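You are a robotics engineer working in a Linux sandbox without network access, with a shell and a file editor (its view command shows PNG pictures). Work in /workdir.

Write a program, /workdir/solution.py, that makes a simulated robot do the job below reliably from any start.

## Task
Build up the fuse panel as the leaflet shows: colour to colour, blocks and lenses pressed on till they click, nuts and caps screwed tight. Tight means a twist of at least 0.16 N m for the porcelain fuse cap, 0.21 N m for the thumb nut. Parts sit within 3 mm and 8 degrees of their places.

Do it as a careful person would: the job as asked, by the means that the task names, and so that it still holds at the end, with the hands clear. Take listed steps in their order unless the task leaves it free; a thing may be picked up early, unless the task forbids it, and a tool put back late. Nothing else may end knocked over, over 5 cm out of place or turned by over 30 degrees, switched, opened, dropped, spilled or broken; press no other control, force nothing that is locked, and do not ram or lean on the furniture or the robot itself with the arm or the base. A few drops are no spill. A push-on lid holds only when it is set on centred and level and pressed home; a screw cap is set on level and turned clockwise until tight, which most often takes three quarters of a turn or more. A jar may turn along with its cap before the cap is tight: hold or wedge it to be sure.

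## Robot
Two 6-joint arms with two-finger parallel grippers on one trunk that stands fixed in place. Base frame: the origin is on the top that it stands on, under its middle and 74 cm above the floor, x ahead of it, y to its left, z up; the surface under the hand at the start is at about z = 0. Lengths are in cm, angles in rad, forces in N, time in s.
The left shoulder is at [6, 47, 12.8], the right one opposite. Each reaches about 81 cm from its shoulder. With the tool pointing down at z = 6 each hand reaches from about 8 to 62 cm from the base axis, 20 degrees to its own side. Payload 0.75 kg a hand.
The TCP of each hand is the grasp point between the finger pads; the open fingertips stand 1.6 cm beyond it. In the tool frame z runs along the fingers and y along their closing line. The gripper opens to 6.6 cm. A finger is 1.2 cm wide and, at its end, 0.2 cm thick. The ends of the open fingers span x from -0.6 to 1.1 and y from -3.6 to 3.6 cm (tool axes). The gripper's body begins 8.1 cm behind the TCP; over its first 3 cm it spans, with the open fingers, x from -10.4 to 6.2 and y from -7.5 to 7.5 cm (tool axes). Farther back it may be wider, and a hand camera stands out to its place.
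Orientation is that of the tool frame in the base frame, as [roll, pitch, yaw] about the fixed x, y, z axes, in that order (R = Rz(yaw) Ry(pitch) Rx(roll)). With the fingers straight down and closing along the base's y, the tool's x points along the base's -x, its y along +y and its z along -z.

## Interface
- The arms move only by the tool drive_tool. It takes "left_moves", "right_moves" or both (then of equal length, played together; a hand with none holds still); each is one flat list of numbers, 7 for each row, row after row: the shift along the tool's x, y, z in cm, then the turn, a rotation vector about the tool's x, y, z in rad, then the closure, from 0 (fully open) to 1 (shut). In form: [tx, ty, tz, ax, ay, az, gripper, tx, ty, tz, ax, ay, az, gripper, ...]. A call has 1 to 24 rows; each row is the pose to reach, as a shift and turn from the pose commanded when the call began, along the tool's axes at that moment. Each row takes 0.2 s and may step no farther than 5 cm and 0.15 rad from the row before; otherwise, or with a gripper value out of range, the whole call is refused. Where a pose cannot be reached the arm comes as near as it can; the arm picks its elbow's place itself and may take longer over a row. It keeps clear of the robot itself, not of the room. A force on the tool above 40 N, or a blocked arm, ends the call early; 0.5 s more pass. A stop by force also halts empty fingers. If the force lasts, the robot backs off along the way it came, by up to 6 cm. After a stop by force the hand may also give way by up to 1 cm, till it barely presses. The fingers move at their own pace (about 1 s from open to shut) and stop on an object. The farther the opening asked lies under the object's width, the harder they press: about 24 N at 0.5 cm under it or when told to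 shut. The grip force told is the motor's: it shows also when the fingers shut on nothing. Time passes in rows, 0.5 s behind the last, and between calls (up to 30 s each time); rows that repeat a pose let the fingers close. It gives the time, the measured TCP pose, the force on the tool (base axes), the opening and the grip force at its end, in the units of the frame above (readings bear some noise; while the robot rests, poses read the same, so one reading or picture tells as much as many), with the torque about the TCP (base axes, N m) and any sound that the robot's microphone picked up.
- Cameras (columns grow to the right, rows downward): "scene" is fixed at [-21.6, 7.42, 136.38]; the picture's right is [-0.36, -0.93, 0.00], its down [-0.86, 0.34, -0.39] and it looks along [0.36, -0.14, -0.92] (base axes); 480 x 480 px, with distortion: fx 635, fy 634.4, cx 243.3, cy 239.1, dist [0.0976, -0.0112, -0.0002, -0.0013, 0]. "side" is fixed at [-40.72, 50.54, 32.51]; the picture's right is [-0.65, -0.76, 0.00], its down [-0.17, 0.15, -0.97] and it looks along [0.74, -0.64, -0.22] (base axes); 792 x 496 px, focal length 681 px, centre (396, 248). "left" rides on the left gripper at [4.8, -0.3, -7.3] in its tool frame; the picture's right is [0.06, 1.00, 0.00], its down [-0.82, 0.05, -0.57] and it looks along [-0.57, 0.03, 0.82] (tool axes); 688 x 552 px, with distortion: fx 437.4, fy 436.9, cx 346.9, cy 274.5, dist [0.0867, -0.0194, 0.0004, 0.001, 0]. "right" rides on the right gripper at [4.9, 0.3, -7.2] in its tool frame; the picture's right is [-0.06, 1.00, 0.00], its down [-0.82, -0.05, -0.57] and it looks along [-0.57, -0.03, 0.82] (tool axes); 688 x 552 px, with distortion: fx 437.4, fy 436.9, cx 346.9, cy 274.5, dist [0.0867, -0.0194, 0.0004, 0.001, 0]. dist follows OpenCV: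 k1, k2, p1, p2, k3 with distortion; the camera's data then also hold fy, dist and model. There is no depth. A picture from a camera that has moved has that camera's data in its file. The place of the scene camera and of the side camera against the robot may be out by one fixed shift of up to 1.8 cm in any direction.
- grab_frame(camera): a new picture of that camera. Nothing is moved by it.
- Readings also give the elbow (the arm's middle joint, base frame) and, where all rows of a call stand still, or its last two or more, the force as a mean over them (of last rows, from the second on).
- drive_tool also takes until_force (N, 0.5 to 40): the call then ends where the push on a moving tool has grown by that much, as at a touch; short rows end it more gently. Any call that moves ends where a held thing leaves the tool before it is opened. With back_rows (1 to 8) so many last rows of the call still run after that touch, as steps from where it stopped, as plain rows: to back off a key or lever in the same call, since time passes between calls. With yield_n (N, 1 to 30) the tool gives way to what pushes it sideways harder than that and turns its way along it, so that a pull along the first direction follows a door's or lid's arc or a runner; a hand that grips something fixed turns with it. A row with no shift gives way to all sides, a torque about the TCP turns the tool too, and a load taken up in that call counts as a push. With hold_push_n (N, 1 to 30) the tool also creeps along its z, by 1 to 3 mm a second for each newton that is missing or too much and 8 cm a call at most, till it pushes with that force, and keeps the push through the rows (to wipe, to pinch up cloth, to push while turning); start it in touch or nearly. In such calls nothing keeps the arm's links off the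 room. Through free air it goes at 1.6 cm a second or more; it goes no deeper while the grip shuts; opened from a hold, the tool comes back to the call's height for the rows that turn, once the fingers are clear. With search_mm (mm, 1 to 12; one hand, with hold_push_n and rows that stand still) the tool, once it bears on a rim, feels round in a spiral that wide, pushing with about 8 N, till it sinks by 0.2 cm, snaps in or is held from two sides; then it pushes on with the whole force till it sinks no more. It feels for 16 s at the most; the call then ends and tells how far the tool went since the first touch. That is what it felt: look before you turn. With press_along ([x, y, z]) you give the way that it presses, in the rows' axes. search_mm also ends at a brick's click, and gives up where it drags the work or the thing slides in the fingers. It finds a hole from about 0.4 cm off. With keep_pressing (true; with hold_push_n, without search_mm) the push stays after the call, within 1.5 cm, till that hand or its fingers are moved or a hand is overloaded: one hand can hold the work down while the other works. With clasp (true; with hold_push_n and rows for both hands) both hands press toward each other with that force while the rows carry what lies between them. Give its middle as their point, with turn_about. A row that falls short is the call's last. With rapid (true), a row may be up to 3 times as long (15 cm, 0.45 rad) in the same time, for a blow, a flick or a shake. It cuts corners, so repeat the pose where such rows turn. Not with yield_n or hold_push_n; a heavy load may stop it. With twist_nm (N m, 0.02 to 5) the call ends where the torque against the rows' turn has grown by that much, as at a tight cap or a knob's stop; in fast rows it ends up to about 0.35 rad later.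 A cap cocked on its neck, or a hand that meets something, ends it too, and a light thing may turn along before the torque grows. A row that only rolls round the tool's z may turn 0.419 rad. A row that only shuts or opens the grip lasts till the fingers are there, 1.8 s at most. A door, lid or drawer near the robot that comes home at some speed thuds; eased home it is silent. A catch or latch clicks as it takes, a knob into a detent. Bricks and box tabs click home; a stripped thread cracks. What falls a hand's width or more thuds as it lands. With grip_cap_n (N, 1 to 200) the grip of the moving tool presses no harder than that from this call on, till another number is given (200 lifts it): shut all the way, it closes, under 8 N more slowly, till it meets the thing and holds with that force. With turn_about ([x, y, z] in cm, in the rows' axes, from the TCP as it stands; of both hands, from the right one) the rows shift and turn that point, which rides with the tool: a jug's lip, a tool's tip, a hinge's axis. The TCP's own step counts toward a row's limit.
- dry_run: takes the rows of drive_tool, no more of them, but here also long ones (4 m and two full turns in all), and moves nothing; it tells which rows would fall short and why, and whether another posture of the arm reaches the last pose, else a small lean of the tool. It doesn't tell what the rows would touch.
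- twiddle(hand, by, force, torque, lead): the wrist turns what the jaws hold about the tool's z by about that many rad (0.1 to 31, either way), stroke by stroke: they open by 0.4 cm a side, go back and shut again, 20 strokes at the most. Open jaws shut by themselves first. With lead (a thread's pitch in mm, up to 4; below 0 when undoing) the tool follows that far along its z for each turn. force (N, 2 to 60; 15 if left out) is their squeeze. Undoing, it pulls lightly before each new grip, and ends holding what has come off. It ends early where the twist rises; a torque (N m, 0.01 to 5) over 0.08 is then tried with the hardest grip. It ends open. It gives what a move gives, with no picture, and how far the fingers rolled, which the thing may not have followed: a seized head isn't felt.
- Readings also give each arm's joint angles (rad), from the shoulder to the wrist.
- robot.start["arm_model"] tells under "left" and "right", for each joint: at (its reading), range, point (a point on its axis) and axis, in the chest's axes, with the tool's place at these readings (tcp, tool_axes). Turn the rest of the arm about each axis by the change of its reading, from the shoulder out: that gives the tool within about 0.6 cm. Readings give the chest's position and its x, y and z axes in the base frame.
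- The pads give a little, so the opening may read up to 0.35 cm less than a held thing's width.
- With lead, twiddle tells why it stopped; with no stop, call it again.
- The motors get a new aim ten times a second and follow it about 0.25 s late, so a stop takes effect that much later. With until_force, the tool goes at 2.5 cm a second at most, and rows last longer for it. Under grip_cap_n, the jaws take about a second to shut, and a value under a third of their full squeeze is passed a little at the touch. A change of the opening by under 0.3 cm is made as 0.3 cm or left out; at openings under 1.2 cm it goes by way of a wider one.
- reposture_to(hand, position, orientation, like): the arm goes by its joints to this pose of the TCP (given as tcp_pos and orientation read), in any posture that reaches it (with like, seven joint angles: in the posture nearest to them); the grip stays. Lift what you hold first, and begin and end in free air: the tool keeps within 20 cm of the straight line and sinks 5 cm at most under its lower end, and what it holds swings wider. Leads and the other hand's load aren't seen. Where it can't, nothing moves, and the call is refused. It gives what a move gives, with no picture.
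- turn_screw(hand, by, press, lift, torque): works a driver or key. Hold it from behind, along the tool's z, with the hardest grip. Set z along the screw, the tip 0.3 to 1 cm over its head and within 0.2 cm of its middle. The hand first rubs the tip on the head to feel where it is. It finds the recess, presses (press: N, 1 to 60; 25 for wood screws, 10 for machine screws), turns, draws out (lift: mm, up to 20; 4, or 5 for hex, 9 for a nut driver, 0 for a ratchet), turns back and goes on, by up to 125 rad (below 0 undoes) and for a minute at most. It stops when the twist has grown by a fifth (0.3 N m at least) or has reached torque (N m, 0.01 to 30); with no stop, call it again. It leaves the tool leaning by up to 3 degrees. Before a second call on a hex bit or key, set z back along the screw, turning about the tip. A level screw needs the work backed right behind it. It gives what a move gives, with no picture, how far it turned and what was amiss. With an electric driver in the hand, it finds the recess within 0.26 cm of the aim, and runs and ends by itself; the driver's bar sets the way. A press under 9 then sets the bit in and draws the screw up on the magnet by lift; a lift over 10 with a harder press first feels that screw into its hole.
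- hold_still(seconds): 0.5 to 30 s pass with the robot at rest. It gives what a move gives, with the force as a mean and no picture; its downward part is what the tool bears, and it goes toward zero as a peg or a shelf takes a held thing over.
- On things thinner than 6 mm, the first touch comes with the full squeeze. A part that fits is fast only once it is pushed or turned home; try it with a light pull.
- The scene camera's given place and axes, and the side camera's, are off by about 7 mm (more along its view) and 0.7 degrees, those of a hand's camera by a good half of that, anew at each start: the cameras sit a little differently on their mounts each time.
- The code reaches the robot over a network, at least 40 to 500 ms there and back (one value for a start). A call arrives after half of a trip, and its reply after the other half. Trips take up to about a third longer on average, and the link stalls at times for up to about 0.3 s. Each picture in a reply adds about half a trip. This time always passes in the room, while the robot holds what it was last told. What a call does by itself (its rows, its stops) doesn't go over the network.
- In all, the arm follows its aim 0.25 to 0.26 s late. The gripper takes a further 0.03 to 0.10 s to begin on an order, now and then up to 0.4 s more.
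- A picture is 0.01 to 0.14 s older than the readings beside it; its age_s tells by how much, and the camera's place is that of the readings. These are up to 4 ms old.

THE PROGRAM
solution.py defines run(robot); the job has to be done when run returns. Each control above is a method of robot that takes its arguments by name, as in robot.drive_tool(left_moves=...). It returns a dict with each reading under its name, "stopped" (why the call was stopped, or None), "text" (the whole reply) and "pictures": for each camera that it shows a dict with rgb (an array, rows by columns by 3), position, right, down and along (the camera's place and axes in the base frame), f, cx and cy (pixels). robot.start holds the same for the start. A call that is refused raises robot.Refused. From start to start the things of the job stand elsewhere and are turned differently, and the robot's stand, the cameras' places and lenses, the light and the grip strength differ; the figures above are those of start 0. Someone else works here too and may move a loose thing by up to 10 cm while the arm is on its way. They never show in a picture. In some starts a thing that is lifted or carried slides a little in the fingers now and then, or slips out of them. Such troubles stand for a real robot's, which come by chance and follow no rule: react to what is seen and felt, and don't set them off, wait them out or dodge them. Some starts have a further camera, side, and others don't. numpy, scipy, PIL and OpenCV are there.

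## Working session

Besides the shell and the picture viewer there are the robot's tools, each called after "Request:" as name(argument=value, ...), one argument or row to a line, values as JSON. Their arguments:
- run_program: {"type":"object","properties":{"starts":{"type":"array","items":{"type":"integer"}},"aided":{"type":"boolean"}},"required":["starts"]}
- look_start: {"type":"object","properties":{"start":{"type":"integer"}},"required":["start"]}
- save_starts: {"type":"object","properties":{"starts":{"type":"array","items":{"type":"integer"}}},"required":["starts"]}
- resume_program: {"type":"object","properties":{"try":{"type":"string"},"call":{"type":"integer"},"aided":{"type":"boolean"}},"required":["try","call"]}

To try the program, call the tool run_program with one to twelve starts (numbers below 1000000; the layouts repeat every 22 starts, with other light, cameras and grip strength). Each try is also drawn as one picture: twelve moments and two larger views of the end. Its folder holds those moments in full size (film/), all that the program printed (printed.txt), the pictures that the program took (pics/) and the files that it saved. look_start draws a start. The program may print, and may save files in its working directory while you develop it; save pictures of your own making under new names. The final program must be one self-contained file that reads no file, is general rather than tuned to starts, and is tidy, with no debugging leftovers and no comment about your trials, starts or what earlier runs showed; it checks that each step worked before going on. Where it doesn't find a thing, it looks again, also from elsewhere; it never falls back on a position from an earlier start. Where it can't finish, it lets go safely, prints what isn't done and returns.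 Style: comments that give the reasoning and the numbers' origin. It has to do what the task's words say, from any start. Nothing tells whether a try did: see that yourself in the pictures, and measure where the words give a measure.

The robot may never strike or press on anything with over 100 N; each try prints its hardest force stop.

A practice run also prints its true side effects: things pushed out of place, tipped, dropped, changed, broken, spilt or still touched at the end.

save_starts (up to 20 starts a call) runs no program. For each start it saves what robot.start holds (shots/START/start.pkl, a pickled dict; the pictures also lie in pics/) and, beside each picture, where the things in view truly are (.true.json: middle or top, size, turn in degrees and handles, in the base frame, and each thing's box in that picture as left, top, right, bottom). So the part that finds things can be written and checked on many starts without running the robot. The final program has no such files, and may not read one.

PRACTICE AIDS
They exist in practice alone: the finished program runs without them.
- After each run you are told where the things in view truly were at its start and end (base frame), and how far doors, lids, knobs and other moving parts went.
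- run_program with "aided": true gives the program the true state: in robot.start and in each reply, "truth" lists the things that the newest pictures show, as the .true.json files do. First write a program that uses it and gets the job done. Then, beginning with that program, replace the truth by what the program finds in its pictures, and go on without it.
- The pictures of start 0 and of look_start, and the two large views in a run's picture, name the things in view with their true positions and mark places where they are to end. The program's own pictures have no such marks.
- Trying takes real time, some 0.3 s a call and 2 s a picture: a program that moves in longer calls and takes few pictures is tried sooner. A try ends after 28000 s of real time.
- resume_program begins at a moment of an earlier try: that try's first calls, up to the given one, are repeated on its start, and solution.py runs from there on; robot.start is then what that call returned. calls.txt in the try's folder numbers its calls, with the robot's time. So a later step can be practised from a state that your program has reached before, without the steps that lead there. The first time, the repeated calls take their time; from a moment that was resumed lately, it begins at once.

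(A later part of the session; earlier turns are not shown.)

```bash
cd /workdir/src; cat s8_handling.py
```

```text
# ---------------------------------------------------------------- handling

# Where each arm looks to see its share of the table.
SURVEY = {'right': [(46, -48), (26, -52), (26, -34), (47, -30), (46, -12), (27, -16), (10, -31),
                    (9, -14), (16, 1), (33, 3)],
          'left': [(52, 24), (52, 6), (36, -6), (36, 10), (36, 26), (20, 24), (20, 8), (18, -8),
                   (6, 14), (6, 28)]}
# The pads fix a held part's y and its turns about x and z; the rest may slide.
IN_HAND = (.15, .03, .15, .012, .04, .015)
SURE = .68      # true parts score more from close by, other things less

# What a hand holds: the part as it stood, the grip, and the part in the tool's frame.
Load = namedtuple('Load', 'part grip held')


def in_air(model, foot=-99.):
    """A part's shapes as they show from close by, with nothing hidden above the height foot."""
    brass = all(shape.colour.endswith(('brass', 'black')) for shape in model)
    return [shape._replace(foot=foot, colour='polished' if brass else shape.colour)
            for shape in model]


def in_hand(view, held, behind='table'):
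    """The held part with its pose in the tool's frame fitted to the view."""
    model, drawing = in_air(held.model), dict(camera=view.arm.mount, behind=behind)
    stayed = fit(view, model, held.pose, IN_HAND, (20, 10, 4), spacing=4, **drawing)
    # It slides downward, if at all: that is along the fingers unless the hand is tilted.
    aside = .15 if view.tool[2, 2] < -.98 else .8
    start = scan(view, model, held.pose, np.array([aside, 0, 1.3, 0, .3, 0]), **drawing)
    slid = fit(view, model, held.pose, (aside, .03, .8, .012, .3, .015), (10, 6, 4), start=start,
               spacing=4, **drawing)
    found = slid if slid.quality > stayed.quality + .08 else stayed
    return replace(held, pose=found.pose, score=found.quality)


def screened(view, held):
    """The pixels that the fingers and the held part hide; the cover's holes can be seen through."""
    labels = paint(view, held.model, inv(view.arm.mount) @ held.pose)[0]
    solid = [not (s.layer == 1 and s.colour in ('any', 'table')) for s in held.model] + [False]
    return view.hidden | (cv2.dilate(np.uint8(solid)[labels], np.ones((11, 11), np.uint8)) > 0)


class Handler:
    """Finds things on the table, and picks them up and sets them down."""

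    def __init__(self, robot):
        self.robot = robot
        self.arms = {hand: Arm(robot, hand) for hand in ('right', 'left')}
        self.scene = Scene()
        self.random = np.random.default_rng(0)
        self.load = None

    def park(self, arm):
        side = np.sign(arm.shoulder[1])
        rest = pose(attitude(-.3 * side), (30, 42 * side, 26))
        if norm(arm.tool[:3, 3] - rest[:3, 3]) > 6:
            arm.follow(Terrain(self.scene).route(arm, rest))

    def travel(self, arm, goal):
        """Take the arm to a pose, with the other one out of its way."""
        for other in self.arms.values():
            if other is not arm:
                self.park(other)
        terrain = Terrain(self.scene)
        if self.load is None:
            arm.follow(terrain.route(arm, goal))
        else:
            arm.follow(terrain.route(arm, goal, self.load.held.points[::4]), speed=.65)
        if norm(difference(arm.tool, goal) * [1, 1, 1, 15, 15, 15]) > 2:
            raise Trouble(f'the {arm.hand} hand did not get where it was sent')

    def look_at(self, arm, aim, distance, turn=0., tilt=0., lean=0.):
        """A view of a point, or None if there is no roomy pose for it."""
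        aim = np.r_[aim, 0.][:3]
        T = Terrain(self.scene).viewpoint(arm, aim, distance, bearing(arm, aim) + turn, tilt, lean)
        if T is None:
            return None
        self.travel(arm, T)
        return arm.look()

    def sweep(self, arm, turn):
        views = [self.look_at(arm, aim, 34, turn * (-1) ** i)
                 for i, aim in enumerate(SURVEY[arm.hand])]
        return [view for view in views if view is not None]

    def sight_panel(self, arm, panel):
        """Look at the panel from a dozen postures, which tell the joints' errors apart."""
        model, views = bare_panel(), []
        nearest, spread = (19, .42) if arm.hand == 'right' else (24, .3)
        for k in range(24):
            aim = panel[:3, 3] + [*self.random.uniform(-3, 3, 2), 2]
            view = self.look_at(arm, aim, nearest + self.random.uniform(0, 9),
                                (k % 12 - 5.5) * spread, *self.random.uniform(-.4, .4, 2))
            if view is None:
                continue
            views.append(view)
            found = find_plate(view, model, 2.5, ROUGHLY) or fit(
                view, model, panel, ROUGHLY,
                start=scan(view, model, panel, np.array([3.5, 3.5, 0, 0, 0, .12])))
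            if found.quality > .62 and found.count > 100:
                arm.note_panel(view, found)
            if k >= 11 and len(arm.sightings) >= 10:
                break
        if len(arm.sightings) < 4:
            raise Trouble(f'the {arm.hand} camera does not see the panel well')
        return views

    def survey(self):
        """Calibrate both arms on the panel, and find all that stands on the table."""
        views, panel = [], None
        for arm in self.arms.values():
            own = []
            for turn in (.5, -.9):
                own += self.sweep(arm, turn)
                arm.gain = white_balance(own)
                for view in own:
                    view.refresh()
                if panel is None:
                    fits = filter(None, (find_plate(view, bare_panel(), 2.5, ROUGHLY) for view in own))
                    best = max(fits, key=lambda found: found.quality * found.count, default=None)
                    panel = best and level(best.pose)
                if panel is not None:
                    break
            else:
                raise Trouble('the panel is nowhere to be seen')
            own += self.sight_panel(arm, panel)
            arm.fingers = arm.find_fingers(own)
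            panel = calibrate([a for a in self.arms.values() if a.fingers], panel)
            views += own
        self.scene.panel = panel
        for view in views:
            view.refresh()
            self.scene.look_for_cover(view)
        for view in views * 2:      # the second round drops what later views disprove
            self.scene.look_for_parts(view)
        for view in views:
            self.scene.chart(view)

    def candidates(self, kind, colour, least_score=SURE):
        return [part for part in self.scene.loose
                if (part.kind, part.colour) == (kind, colour) and part.score > least_score]

    def search(self, kind, colour, places):
        """Look at places on the table until one more part of this sort is known."""
        known = len(self.candidates(kind, colour))
        for place in places:
            arms = sorted(self.arms.values(), key=lambda arm: norm(arm.shoulder[:2] - place[:2]))
            views = (self.look_at(arm, place[:2], 26, self.random.uniform(-1, 1)) for arm in arms)
            view = next(filter(None, views), None)
            if view is not None:
                if kind == 'cover':
                    self.scene.look_for_cover(view)
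                self.scene.observe(view)
            if len(self.candidates(kind, colour)) > known:
                return

    def search_round(self, part, place):
        """Look for a part that has gone from a place: it may have rolled, or have been moved."""
        self.search(part.kind, part.colour, [place[:2]] + list(lathe([(10, 0)], *place[:2], sides=5)))

    def choose(self, kind, colour):
        """The part of this sort that is easiest to get at, and the next move for it."""
        for _ in range(3):
            plans = [(part, Planner(self.scene, self.arms, part).plan(part))
                     for part in self.candidates(kind, colour)]
            plans = [plan for plan in plans if plan[1] is not None]
            if plans:
                return min(plans, key=lambda plan: plan[1].cost)
            doubtful = [part.waist for part in self.candidates(kind, colour, 0.)]
            self.search(kind, colour, doubtful + list(np.array(sum(SURVEY.values(), []))))
        raise Trouble(f'no {colour} {kind} is to be had')

    def inspect(self, arm, part):
        """Read the part afresh from close by; None if it is not there."""
        view = arm.look()
        if part.kind == 'cover':
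            found = fit(view, part.model, level(part.pose), ON_TABLE)
            readings = [replace(part, pose=found.pose, score=found.quality, distance=15.)]
        else:
            readings = [measure(view, part, (24, 10, 4))]
            if readings[0].score < .85:
                readings += [identify(view, part.colour, middle)
                             for middle in patches(view, part.colour)
                             if norm(view.ground(middle, part.waist[2]) - part.waist) < 3]
        best = max(filter(None, readings), key=lambda reading: reading.trust)
        if best.score > .6:
            self.scene.add(best, overruling=True)
        self.scene.loose = [other for other in self.scene.loose if other is not part]
        self.scene.observe(view)
        alike = set(self.scene.overlapping(best)) & set(self.candidates(part.kind, part.colour))
        return next(iter(alike), None)

    def refit(self, view, behind='table'):
        """Measure where the load now sits in the fingers."""
        self.load = self.load._replace(held=in_hand(view, self.load.held, behind))
        return self.load.held

    def look_ahead(self, part, move, checked):
        """Look at one thing that a move relies on and that is not yet checked; False if there is none.

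        Things may have been moved to where a tilted hand's body comes low, or
        to where the part is to be set down.
        """
        arm, wishes = move.grip.arm, []
        if part.kind == 'block' and part.screws < 1.5:
            across = np.arctan2(*part.pose[1::-1, 2]) - bearing(arm, part.waist)
            wishes.append((part.waist, 22, wrap(2 * across) / 2, .3))
        tools = [move.grip.tool] * int(move.grip.tool[2, 2] > -.97)
        tools += [move.target.pose @ inv(move.grip.held)] if move.target else []
        for tool in tools:
            points = np.concatenate(arm_points(arm, arm.solve(tool), move.grip.opening))
            low = points[points[:, 2] < 6.5] * [1, 1, 0]
            wishes.append(((low.min(0) + low.max(0)) / 2, 30))
        for aim, distance, *attitudes in wishes:
            if all(norm(aim - other) > 5 or distance != far for other, far in checked):
                checked.append((aim, distance))
                view = self.look_at(arm, aim, distance, *attitudes)
                if view is not None:
                    self.scene.observe(view)
                return True
        return False

    def approach(self, arm, tool):
        """Bring the open fingers round a part, stopping at anything in their way."""
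        for goal, speed in ((tool @ shift(z=-1.2), .5), (tool, .25)):
            if not arm.slide(goal, speed, until_force=14) and norm((arm.tool - tool)[:3, 3]) > .6:
                raise Trouble(f'something is in the way of the {arm.hand} hand')
        arm.settle(tool, TIP * Z, .12, 2)

    def pick(self, part, grip):
        """Pick the part up; False if things are not as planned."""
        arm = grip.arm
        arm.opening = grip.opening
        self.travel(arm, grip.tool @ shift(z=-grip.back))
        known = len(self.candidates(part.kind, part.colour))
        seen = self.inspect(arm, part)
        self.scene.failed_grips.append(grip.tool)       # until it has worked
        if len(self.candidates(part.kind, part.colour)) < known:
            self.search_round(part, part.waist)
            return False
        change = seen and motion_between(part, seen)
        if change is None or norm(seen.waist - part.waist) > 1.2:
            return False
        tool = change @ grip.tool
        if Terrain(self.scene, without=seen).blocked(arm, tool, grip.opening):
            return False
        self.approach(arm, tool)
        if not self.grasp(replace(seen, pose=change @ part.pose), grip._replace(tool=tool)):
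            self.inspect(arm, seen)
            return False
        self.scene.loose.remove(seen)
        self.scene.failed_grips.pop()
        arm.slide(shift(z=3.5) @ tool)
        self.refit(arm.look())
        return True

    def grasp(self, part, grip, tolerance=.4):
        """Shut the fingers on the part; if the width is not its own, let go and draw back."""
        arm = grip.arm
        arm.set_opening(0)
        if abs(arm.width + .1 - grip.span) > tolerance:     # the pads give by about 0.1 cm
            arm.set_opening(grip.opening)
            arm.slide(grip.tool @ shift(z=-grip.back))
            return False
        held = replace(part, pose=grip.held.copy())
        held.pose[[0, 2], 3] = (inv(arm.tool) @ part.pose)[[0, 2], 3]
        self.load = Load(part, grip, held)
        return True

    def put_down(self, target):
        grip = self.load.grip
        arm, planned = grip.arm, target.pose @ inv(grip.held)
        self.travel(arm, shift(z=3) @ planned)
        held = self.refit(arm.look())
        tool = target.pose @ inv(held.pose)
        if arm.solve(tool) is None:
            tool = planned
        if arm.slide(shift(z=.8) @ tool, until_force=14):
            arm.slide(shift(z=-.15) @ tool, .2, until_force=7)
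        waist = apply(arm.tool, held.waist)
        standing = target.resting(target.pose[:3, :3], *waist[:2])
        arm.set_opening(grip.opening)
        self.load = None
        self.scene.loose.append(standing)
        arm.slide(planned @ shift(z=-grip.back), .4)
        if self.inspect(arm, standing) is None:
            self.search_round(standing, waist)

    def fetch(self, kind, colour):
        """Get a part of this sort into the right hand, held as it is built in."""
        checked = []
        for _ in range(8):
            part, move = self.choose(kind, colour)
            while self.look_ahead(part, move, checked):
                part, move = self.choose(kind, colour)
            if self.pick(part, move.grip):
                if move.target is None:
                    return
                self.put_down(move.target)
        raise Trouble(f'the {colour} {kind} could not be picked up')

    def empty_hands(self):
        """After a mishap, put back what is still held, or look for it; whether it stays lost."""
        if self.load is None:
            return False
        part, grip, _ = self.load
        arm = grip.arm
        arm.drive([np.eye(4)])
        if arm.width > grip.span - .6:
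            self.put_down(part)
            return False
        self.load = None
        known = len(self.candidates(part.kind, part.colour))
        self.search_round(part, arm.tool[:3, 3])
        return len(self.candidates(part.kind, part.colour)) <= known


def motion_between(part, seen):
    """The shift and turn on the table from one reading of a part to another, if they are alike."""
    turn = 0.
    if angle_between(part.pose[:3, 2], seen.pose[:3, 2]) > .3:
        return None
    if part.kind in ('block', 'cover') or abs(part.pose[2, 2]) < .9:
        axis = 2 if abs(part.pose[2, 2]) < .9 else 0
        turn = np.arctan2(*seen.pose[1::-1, axis]) - np.arctan2(*part.pose[1::-1, axis])
        turn = wrap(2 * turn) / 2
    return pose(rot_z(turn), seen.waist) @ shift(*-part.waist) if abs(turn) < .3 else None
```

```bash
cd /workdir/src; cat s9_building.py s9z_run.py
```

```text
# ---------------------------------------------------------------- building

Job = namedtuple('Job', 'kind colour place')
JOBS = ([Job('block', colour, place) for colour, place in CLIPS.items()]
        + [Job(kind, colour, place) for kind in ('ring', 'cartridge')
           for colour, place in SOCKETS.items()]
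        + [Job('cover', 'grey', (0., 0.))]
        + [Job('nut', 'brass', place) for place in STUDS]
        + [Job('lens', 'orange', place) for place in LAMPS]
        + [Job('cap', 'white', place) for place in SOCKETS.values()])

# Heights of a part's underside above the table. entry: where it strikes if it
# is off its place. rest: how far it goes in under a light push. home: where it
# ends. floor: what lies below this cannot be seen then.
Seat = namedtuple('Seat', 'entry rest home floor')
SEATS = {'block': Seat(2.1, 1.6, 1.5, 2.2), 'ring': Seat(4., 3.1, 3.1, 4.1),
         'cartridge': Seat(4.9, 4.1, 3.5, 5.), 'cover': Seat(5.96, 4., 4., 4.),
         'nut': Seat(5.96, 5.1, 4.35, 4.4), 'lens': Seat(5.49, 4.65, 4.5, 4.6),
         'cap': Seat(4.5, 3.97, 3.05, 4.5)}
CLICKING = ('block', 'lens')
HOVER = 9.3     # a held part's underside clears the cartridges and the caps
# tips: the fingertips' height while they turn it. angle: how far it turns from
# the thread's start until it is tight. twist: the twist that the task asks for.
Thread = namedtuple('Thread', 'tips angle twist')
THREADS = {'nut': Thread(4.8, 38., .21), 'cap': Thread(7.1, 18.8, .16)}
WRIST_FRICTION = .08        # N m; it shows in the wrist's reading
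PADS = np.array([.32, 0, TIP])      # where the pads hold a knurl by the whole of its flats
NEARLY = (.3, .3, .2, .004, .004, .02)      # spread of the panel's pose as the hand sees it
TRIES = 7


def clearance(kind):
    """The opening that frees a part in the panel. A block has a socket right beside it."""
    return KINDS[kind].width + (.8 if kind == 'block' else 1.4)


def at_home(job):
    return Part(job.kind, job.colour, shift(*job.place, SEATS[job.kind].home))


def sits_well(job, part):
    """Whether a part, as measured, is within the task's 3 mm and 8 degrees of its place.

    A picture reads a lean about 1 degree too small. Heights it tells only to
    0.2 cm; those are felt as the part is pressed home.
    """
    step = difference(part.pose, at_home(job).pose)
    return norm(step[:2]) < .3 and step[2] < .4 and norm(step[3:5]) < .095


def seen_in_place(view, panel, job):
    """The part as the view shows it in its place, in the panel's frame."""
    part, seat = at_home(job), SEATS[job.kind]
    model, guess = in_air(part.model, seat.floor - seat.home), panel @ part.pose
    lean = .15 if job.kind == 'cartridge' else .03      # only a cartridge has room to lean
    drawing = dict(behind='any', spacing=4)
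    spread = (.12, .12, .4, lean, lean, .02)
    raised = shift(z=.5) @ guess
    other = scan(view, model, raised, np.array([0, 0, .6, 2 * lean, 2 * lean, 0]), behind='any')
    home = fit(view, model, guess, spread, (10, 6, 4), **drawing)
    off = fit(view, model, guess, spread, (10, 6, 4), start=other, **drawing)
    found = off if off.quality > home.quality + .05 else home
    return replace(part, pose=inv(panel) @ found.pose, score=found.quality)


class Builder(Handler):
    """Builds the parts into the panel with the right hand."""

    def __init__(self, robot):
        super().__init__(robot)
        self.arm = self.arms['right']

    def holding_at(self, job, height, turn):
        """The tool's pose that holds the load upright over its place."""
        return self.scene.panel @ pose(rot_z(turn), (*job.place, height)) @ inv(self.load.held.pose)

    def load_place(self):
        """The middle of the load's underside, in the panel's frame."""
        return (inv(self.scene.panel) @ self.arm.tool @ self.load.held.pose)[:3, 3]

    def awkwardness(self, terrain, T, opening):
        """The cost of a pose over the panel; it is less if the camera faces the panel's middle."""
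        in_view = -T[:3, 0] @ (self.scene.panel[:3, 3] - T[:3, 3])
        return terrain.cost(self.arm, T, opening) - .05 * in_view

    def best_turn(self, job):
        """The load's turn on the panel that leaves the arm most room."""
        terrain, arm, seat = Terrain(self.scene), self.arm, SEATS[job.kind]
        first, last = JOINT_LOW[5], JOINT_HIGH[5]
        if job.kind in THREADS:
            first, last = terrain.free_roll(arm, self.holding_at(job, seat.home, 0))

        def cost(turn):
            low = arm.solve(self.holding_at(job, seat.home, turn))
            if low is None:
                return np.inf
            wished = first + 1 if job.kind in THREADS else 0
            return (self.awkwardness(terrain, self.holding_at(job, HOVER, turn), arm.width)
                    + .3 * abs(low[5] - wished) + 5 * (not first < low[5] < last))

        return min({'cover': [0], 'block': [0, np.pi]}.get(job.kind, HEADINGS), key=cost)

    def locate_panel(self, view, hidden=None):
        """Refine the panel's pose as this posture sees it, so that the arm's errors cancel."""
        found = fit(view, panel_model(self.scene.built), level(self.scene.panel), NEARLY, (16, 8, 4),
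                    hidden=hidden, spacing=4)
        if found.quality > .55:
            self.scene.panel = found.pose
        return found.quality > .55

    def take_aim(self):
        """Measure the load and the panel in one picture."""
        view = self.arm.look()
        held = self.refit(view, 'any')
        if angle_between(held.pose[:3, 2], -Z) > .3:
            raise Trouble(f'the {held} has turned in the fingers')
        if not self.locate_panel(view, screened(view, held)):
            raise Trouble('the panel is not where it was')

    def has_entered(self, job):
        seat, place = SEATS[job.kind], self.load_place()
        return norm(place[:2] - job.place) < .6 and place[2] < (seat.entry + seat.rest) / 2

    def insert(self, job):
        """Lower the load into its place as far as it goes under a light push."""
        arm, seat, turn = self.arm, SEATS[job.kind], self.best_turn(job)
        self.travel(arm, self.holding_at(job, HOVER, turn))
        for _ in range(3):
            self.take_aim()
            arm.heard = ''
            above = self.holding_at(job, seat.entry + .3, turn)
            if arm.slide(above, .3, until_force=12):
                arm.settle(above, self.load.held.pose[:3, 3], .05)
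                arm.slide(self.holding_at(job, seat.rest - .2, turn), .2, until_force=8)
            if not self.has_entered(job) and self.load_place()[2] < seat.entry + .5:
                if arm.press(9, search_mm=4):
                    # The search leaves the command aside; a stop by force puts it back on the hand.
                    arm.drive([shift(z=.3)], until_force=1)
            if self.has_entered(job) or 'snap' in arm.heard:
                return
            arm.slide(shift(z=HOVER - self.load_place()[2]) @ arm.tool, .3)
        raise Trouble(f'the {self.load.held} does not go into its place')

    def press_home(self, job):
        """Press the load home, no harder than it takes; whether it has got there.

        Under a push the soft arm bends aside, by up to 0.6 mm for each newton,
        so it is steered back at each step.
        """
        arm, start = self.arm, self.arm.tool
        heights, steered = [self.load_place()[2]] * 2, np.zeros(3)

        def is_home():
            if job.kind in CLICKING:
                return 'snap' in arm.heard
            return heights[-1] < SEATS[job.kind].home + .2 and heights[-2] - heights[-1] < .1

        for force in range(10, 32, 3):
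            if is_home():
                break
            aside = np.clip(apply(start, PADS) - apply(arm.tool, PADS), -.4, .4) * [1, 1, 0]
            arm.press(force, 1.2, aside)
            steered += aside
            heights.append(self.load_place()[2])
        arm.press(1.5, 1., -steered)
        if job.kind == 'cartridge':     # it stays leaning as it is let go
            arm.settle(shift(z=arm.tool[2, 3] - start[2, 3]) @ start, PADS, .08, 3)
        return is_home()

    def let_go(self, kind):
        self.load = None
        self.arm.set_opening(clearance(kind))

    def turn_hand(self, start, roll, speed, **options):
        """From the pose start, turn the hand about the pads' middle till its last joint is at roll."""
        arm, axis = self.arm, shift(*apply(start, PADS))
        angle = roll - inverse(arm.shoulder, start)[5]
        poses = [axis @ pose(rot_z(-part)) @ inv(axis) @ start
                 for part in np.linspace(0, angle, int(10 * abs(angle)) + 2)]
        path = [arm.solve(T) for T in poses]
        if any(q is None for q in path):
            raise Trouble('the wrist cannot turn there')
        return arm.follow(path, speed, **options) and poses[-1]

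    def regrip(self, job, roll):
        """Let go of a nut or cap, turn the open hand back, and shut the fingers on it again."""
        arm = self.arm
        with suppress(Slipped):
            arm.press(1.5)      # takes off the push, so that the arm does not jump
        self.let_go(job.kind)
        R = attitude(yaw_of(arm.tool @ pose(DOWN)))
        tips = apply(self.scene.panel, [*job.place, THREADS[job.kind].tips])
        arm.settle(self.turn_hand(pose(R, tips - R @ PADS), roll, .95), PADS, .08, 3)
        arm.set_opening(0)
        if abs(arm.width + .15 - KINDS[job.kind].width) > .3:
            raise Trouble(f'the {job.kind} is not on its thread')

    def tighten(self, job, margin):
        """Turn on in small steps; whether the twist has come up to margin times what is asked."""
        arm, twists = self.arm, [0.]
        wanted = margin * THREADS[job.kind].twist + WRIST_FRICTION
        for _ in range(36):
            # A cap gains 0.5 N m in a whole step; a nut's thread and the pads yield far more.
            angle = .008 if job.kind == 'cap' and twists[-1] > .15 else .025
            arm.drive([shift(*PADS) @ pose(rot_z(angle)) @ shift(*-PADS)] * 2)
            twists.append(arm.twist)
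            # Once the knurl is squeezed out to the pads' edge, a sideways push passes for twist.
            aside = apply(inv(self.scene.panel) @ arm.tool, PADS)[:2] - job.place
            if norm(aside) > .42 or arm.width < KINDS[job.kind].width - .32:
                return False
            if min(twists[-2:]) > wanted - .03 and np.mean(twists[-2:]) > wanted:
                return True
        return False

    def screw(self, job, again):
        """Run the nut or cap in the fingers down its thread, stroke by stroke, and tighten it."""
        arm, thread = self.arm, THREADS[job.kind]
        first, last = Terrain(self.scene).free_roll(arm, arm.tool)
        if again and self.load_place()[2] > SEATS[job.kind].home + .3:
            with suppress(Slipped):     # in case it sits cocked
                self.turn_hand(arm.tool, first, .5, hold_push_n=3)
        turned, margin = 0., 1.5
        while turned < thread.angle + 25:
            begin = arm.posture[5]
            # A stop takes effect late, so the hand goes slowly where the thread may end.
            gently = again or turned + last - begin > thread.angle - 2
            # The report of a slip also comes when the pads ride over the knurl's corners.
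            with suppress(Slipped):
                if self.turn_hand(arm.tool, last, .3 if gently else .85, hold_push_n=3,
                                  twist_nm=.12) is False:
                    if arm.posture[5] > last - 1:
                        turned += arm.posture[5] - begin
                        self.regrip(job, max(first, last - 1.5))
                        begin = arm.posture[5]
                    # A weak grip may not pass on the whole margin.
                    margin = max(margin - .05, 1.2)
                    if self.tighten(job, margin):
                        return True
            turned += max(arm.posture[5] - begin, 1)
            self.regrip(job, first)
        raise Trouble(f'the {job.kind} does not get tight')

    def fasten(self, job, again=False):
        """Make the load fast in its place and leave it there; whether it felt right."""
        try:
            return self.screw(job, again) if job.kind in THREADS else self.press_home(job) or again
        finally:
            self.leave(job)

    def leave(self, job):
        """Open the fingers before anything else, lest they lift the panel, and draw back."""
        self.let_go(job.kind)
        self.scene.built[JOBS.index(job):] = [at_home(job)]
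        self.arm.slide(shift(z=4.5) @ self.arm.tool, .3)

    def install(self, job):
        try:
            self.insert(job)
        except Trouble:
            if self.has_entered(job):
                self.leave(job)
            raise
        return self.fasten(job)

    def poses_over(self, job, height, opening, axis=Z):
        """Poses with the fingertips at a height over a place, the best first.

        If the part's axis leans, the fingers are to close the way that it leans.
        """
        terrain, panel = Terrain(self.scene), self.scene.panel
        point = apply(panel, np.r_[job.place, height] + [0, RIB_Y * (job.kind == 'cover'), 0])
        headings = HEADINGS
        if job.kind in ('block', 'cover'):
            headings = yaw_of(panel) + QUARTER * (job.kind == 'block') + np.array([0, np.pi])
        options = []
        for R in map(attitude, headings):
            T = pose(R, point - R @ PADS)
            if self.arm.solve(T) is not None:
                cost = self.awkwardness(terrain, shift(z=max(HOVER + 1 - height, 0)) @ T, opening)
                options.append((cost + 10 * abs(R[:, 0] @ axis)
                                + .2 * abs(self.arm.solve(T)[5] - self.arm.posture[5]), T))
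        return [T for cost, T in sorted(options, key=lambda option: option[0]) if cost < np.inf]

    def find_seated(self, job):
        """The part as it sits in its place, from up to three sides; None if it is not there."""
        index, home = JOBS.index(job), at_home(job)
        self.scene.built[index:] = [home]
        poses = self.poses_over(job, home.points[:, 2].max() + 2.5, clearance(job.kind))
        readings = []
        while poses and len(readings) < 3:
            self.travel(self.arm, poses[0])
            view = self.arm.look()
            if job.kind != 'cover':     # the cover would be compared with itself
                self.locate_panel(view)
            part = seen_in_place(view, self.scene.panel, job)
            if part.score > .48 and sits_well(job, part):
                if job.kind == 'cover':
                    # It has 0.12 cm of play; what is measured of that is partly the arm's error.
                    step = np.clip(.6 * difference(part.pose, home.pose), -.12, .12)
                    home.pose = nudged(home.pose, step * [1, 1, 0, 0, 0, 1])
                return part
            readings.append(part)
            poses = [T for T in poses if angle_between(T[:3, 0], poses[0][:3, 0]) > 1]
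        best = max(readings, key=lambda part: part.score, default=None)
        if best is not None and best.score > .4 and norm(best.pose[:2, 3] - job.place) < .5:
            return best
        del self.scene.built[index:]
        return None

    def take_again(self, job, part):
        """Take hold of a part that is in its place, but is not home or leans."""
        arm, panel, height = self.arm, self.scene.panel, part.pose[2, 3]
        axis = (panel @ part.pose)[:3, 2]
        arm.opening = min(clearance(job.kind) + 8 * norm(axis[:2]), FULL_WIDTH)
        poses = self.poses_over(job, height + BUILD_GRIPS[job.kind], arm.opening, axis)
        if not poses:
            raise Trouble(f'there is no room to take the {part} again')
        upright = replace(part, pose=panel @ shift(*job.place, height))
        grip = grip_at(arm, upright, poses[0])._replace(opening=arm.opening)
        self.travel(arm, grip.tool @ shift(z=-grip.back))
        self.approach(arm, grip.tool)
        if not self.grasp(upright, grip):
            raise Trouble(f'the {part} is not in its place')

    def find_panel(self):
        """Look for the panel anew, in case it has been moved."""
        model = panel_model(self.scene.built)
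        for turn in (0, 1, -1, 2, -2):
            view = self.look_at(self.arm, self.scene.panel[:3, 3], 30, turn)
            covered = any(part.kind == 'cover' for part in self.scene.built)
            found = view and (find_plate(view, model, 4.3 if covered else 2.5, ON_TABLE)
                              or fit(view, model, level(self.scene.panel), ON_TABLE))
            if found and found.quality > .6:
                self.scene.panel = level(found.pose)
                return
        raise Trouble('the panel is nowhere to be seen')

    def find_stray(self, colour):
        """A part of this colour that lies on the panel, placed by sight lines from several sides."""
        lines = []
        for turn in (0, 1.3, -1.3, 2.6):
            view = self.look_at(self.arm, self.scene.panel[:3, 3] + 3 * Z, 27, turn)
            middle = view and self.scene.stray_patch(view, colour)
            if middle is not None:
                way = view.ground(middle, 0) - view.camera[:3, 3]
                lines.append((view, middle, np.eye(3) - np.outer(way, way) / (way @ way)))
        for some in (*combinations(lines, 3), *combinations(lines, 2)):
            across = np.concatenate([plane for _, _, plane in some])
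            eyes = np.concatenate([plane @ view.camera[:3, 3] for view, _, plane in some])
            point = np.linalg.lstsq(across, eyes, rcond=None)[0]
            if abs(across @ point - eyes).max() < .6 and 1.8 < point[2] < 8:
                # It is read as if the table lay just under it.
                view, middle, _ = some[0]
                floor = shift(z=max(point[2] - 1.5, BOARD[2]))
                view.camera = inv(floor) @ view.camera
                part = identify(view, colour, middle)
                return part and replace(part, pose=floor @ part.pose)
        return None

    def salvage(self, job):
        """If a small part has fallen on the panel, take it back to the table."""
        part = None if job.kind in ('cap', 'cover') else self.find_stray(job.colour)
        if part is None:
            return
        arm, planner, moves = self.arm, Planner(self.scene, self.arms, None), []
        for heading, depth in product(closing_headings(part), (.6, .2, -.2)):
            R = attitude(heading)
            grip = grip_at(arm, part, pose(R, part.waist - R @ [PAD, 0, TIP - depth]))
            moves.append(Move(planner.grip_cost(grip) - depth + .2 * grip.span, grip, None))
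        move = cheapest(moves)
        target = move and next(planner.set_downs(part, move.grip, 0, False), None)
        if target is None:
            raise Trouble(f'the {part} lies on the panel, out of reach')
        grip = move.grip
        self.scene.failed_grips.append(grip.tool)
        arm.opening = grip.opening
        self.travel(arm, grip.tool @ shift(z=-grip.back))
        arm.slide(grip.tool, .3, until_force=10)
        if not self.grasp(part, grip, tolerance=1.):
            raise Trouble(f'the {part} could not be taken off the panel')
        self.load = self.load._replace(part=target[1])
        if not arm.slide(shift(z=4.5) @ arm.tool, .3, until_force=12):
            self.let_go(job.kind)
            raise Trouble(f'the {part} is stuck on the panel')
        self.put_down(target[1])

    def build(self, job):
        """Build one part in, and see that it sits well. After a mishap, go on from what is seen."""
        fast = False
        for attempt in range(TRIES):
            try:
                part = None
                if attempt:
                    lost = self.empty_hands()
                    self.find_panel()
                    part = self.find_seated(job)
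                    if part is None and (lost or not self.candidates(job.kind, job.colour)
                                         or attempt > 1):
                        self.salvage(job)
                if part is None or not (fast and sits_well(job, part)):
                    fast = False
                    if part is None:
                        self.fetch(job.kind, job.colour)
                        fast = self.install(job)
                    else:
                        self.take_again(job, part)
                        fast = self.fasten(job, again=True)
                    part = self.find_seated(job)
                if not (part and fast and sits_well(job, part)):
                    raise Trouble(f'the {job.colour} {job.kind} is not home in its place')
                return
            except Trouble:
                if attempt == TRIES - 1:
                    raise

    def stand_down(self):
        """Put back what is still held, and take both hands clear of the work."""
        with suppress(Trouble):
            self.empty_hands()
        self.load = None
        for arm in self.arms.values():
            with suppress(Trouble):
                self.park(arm)


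def run(robot):
    builder, to_do = Builder(robot), list(JOBS)
    try:
        builder.survey()
        while to_do:
            builder.build(to_do[0])
            del to_do[0]
        print('The panel is built up.')
    except Trouble as trouble:
        print(f'Stopped, as {trouble}.')
        print('Not done: ' + ', '.join(f'{job.colour} {job.kind}' for job in to_do) + '.')
    builder.stand_down()
```

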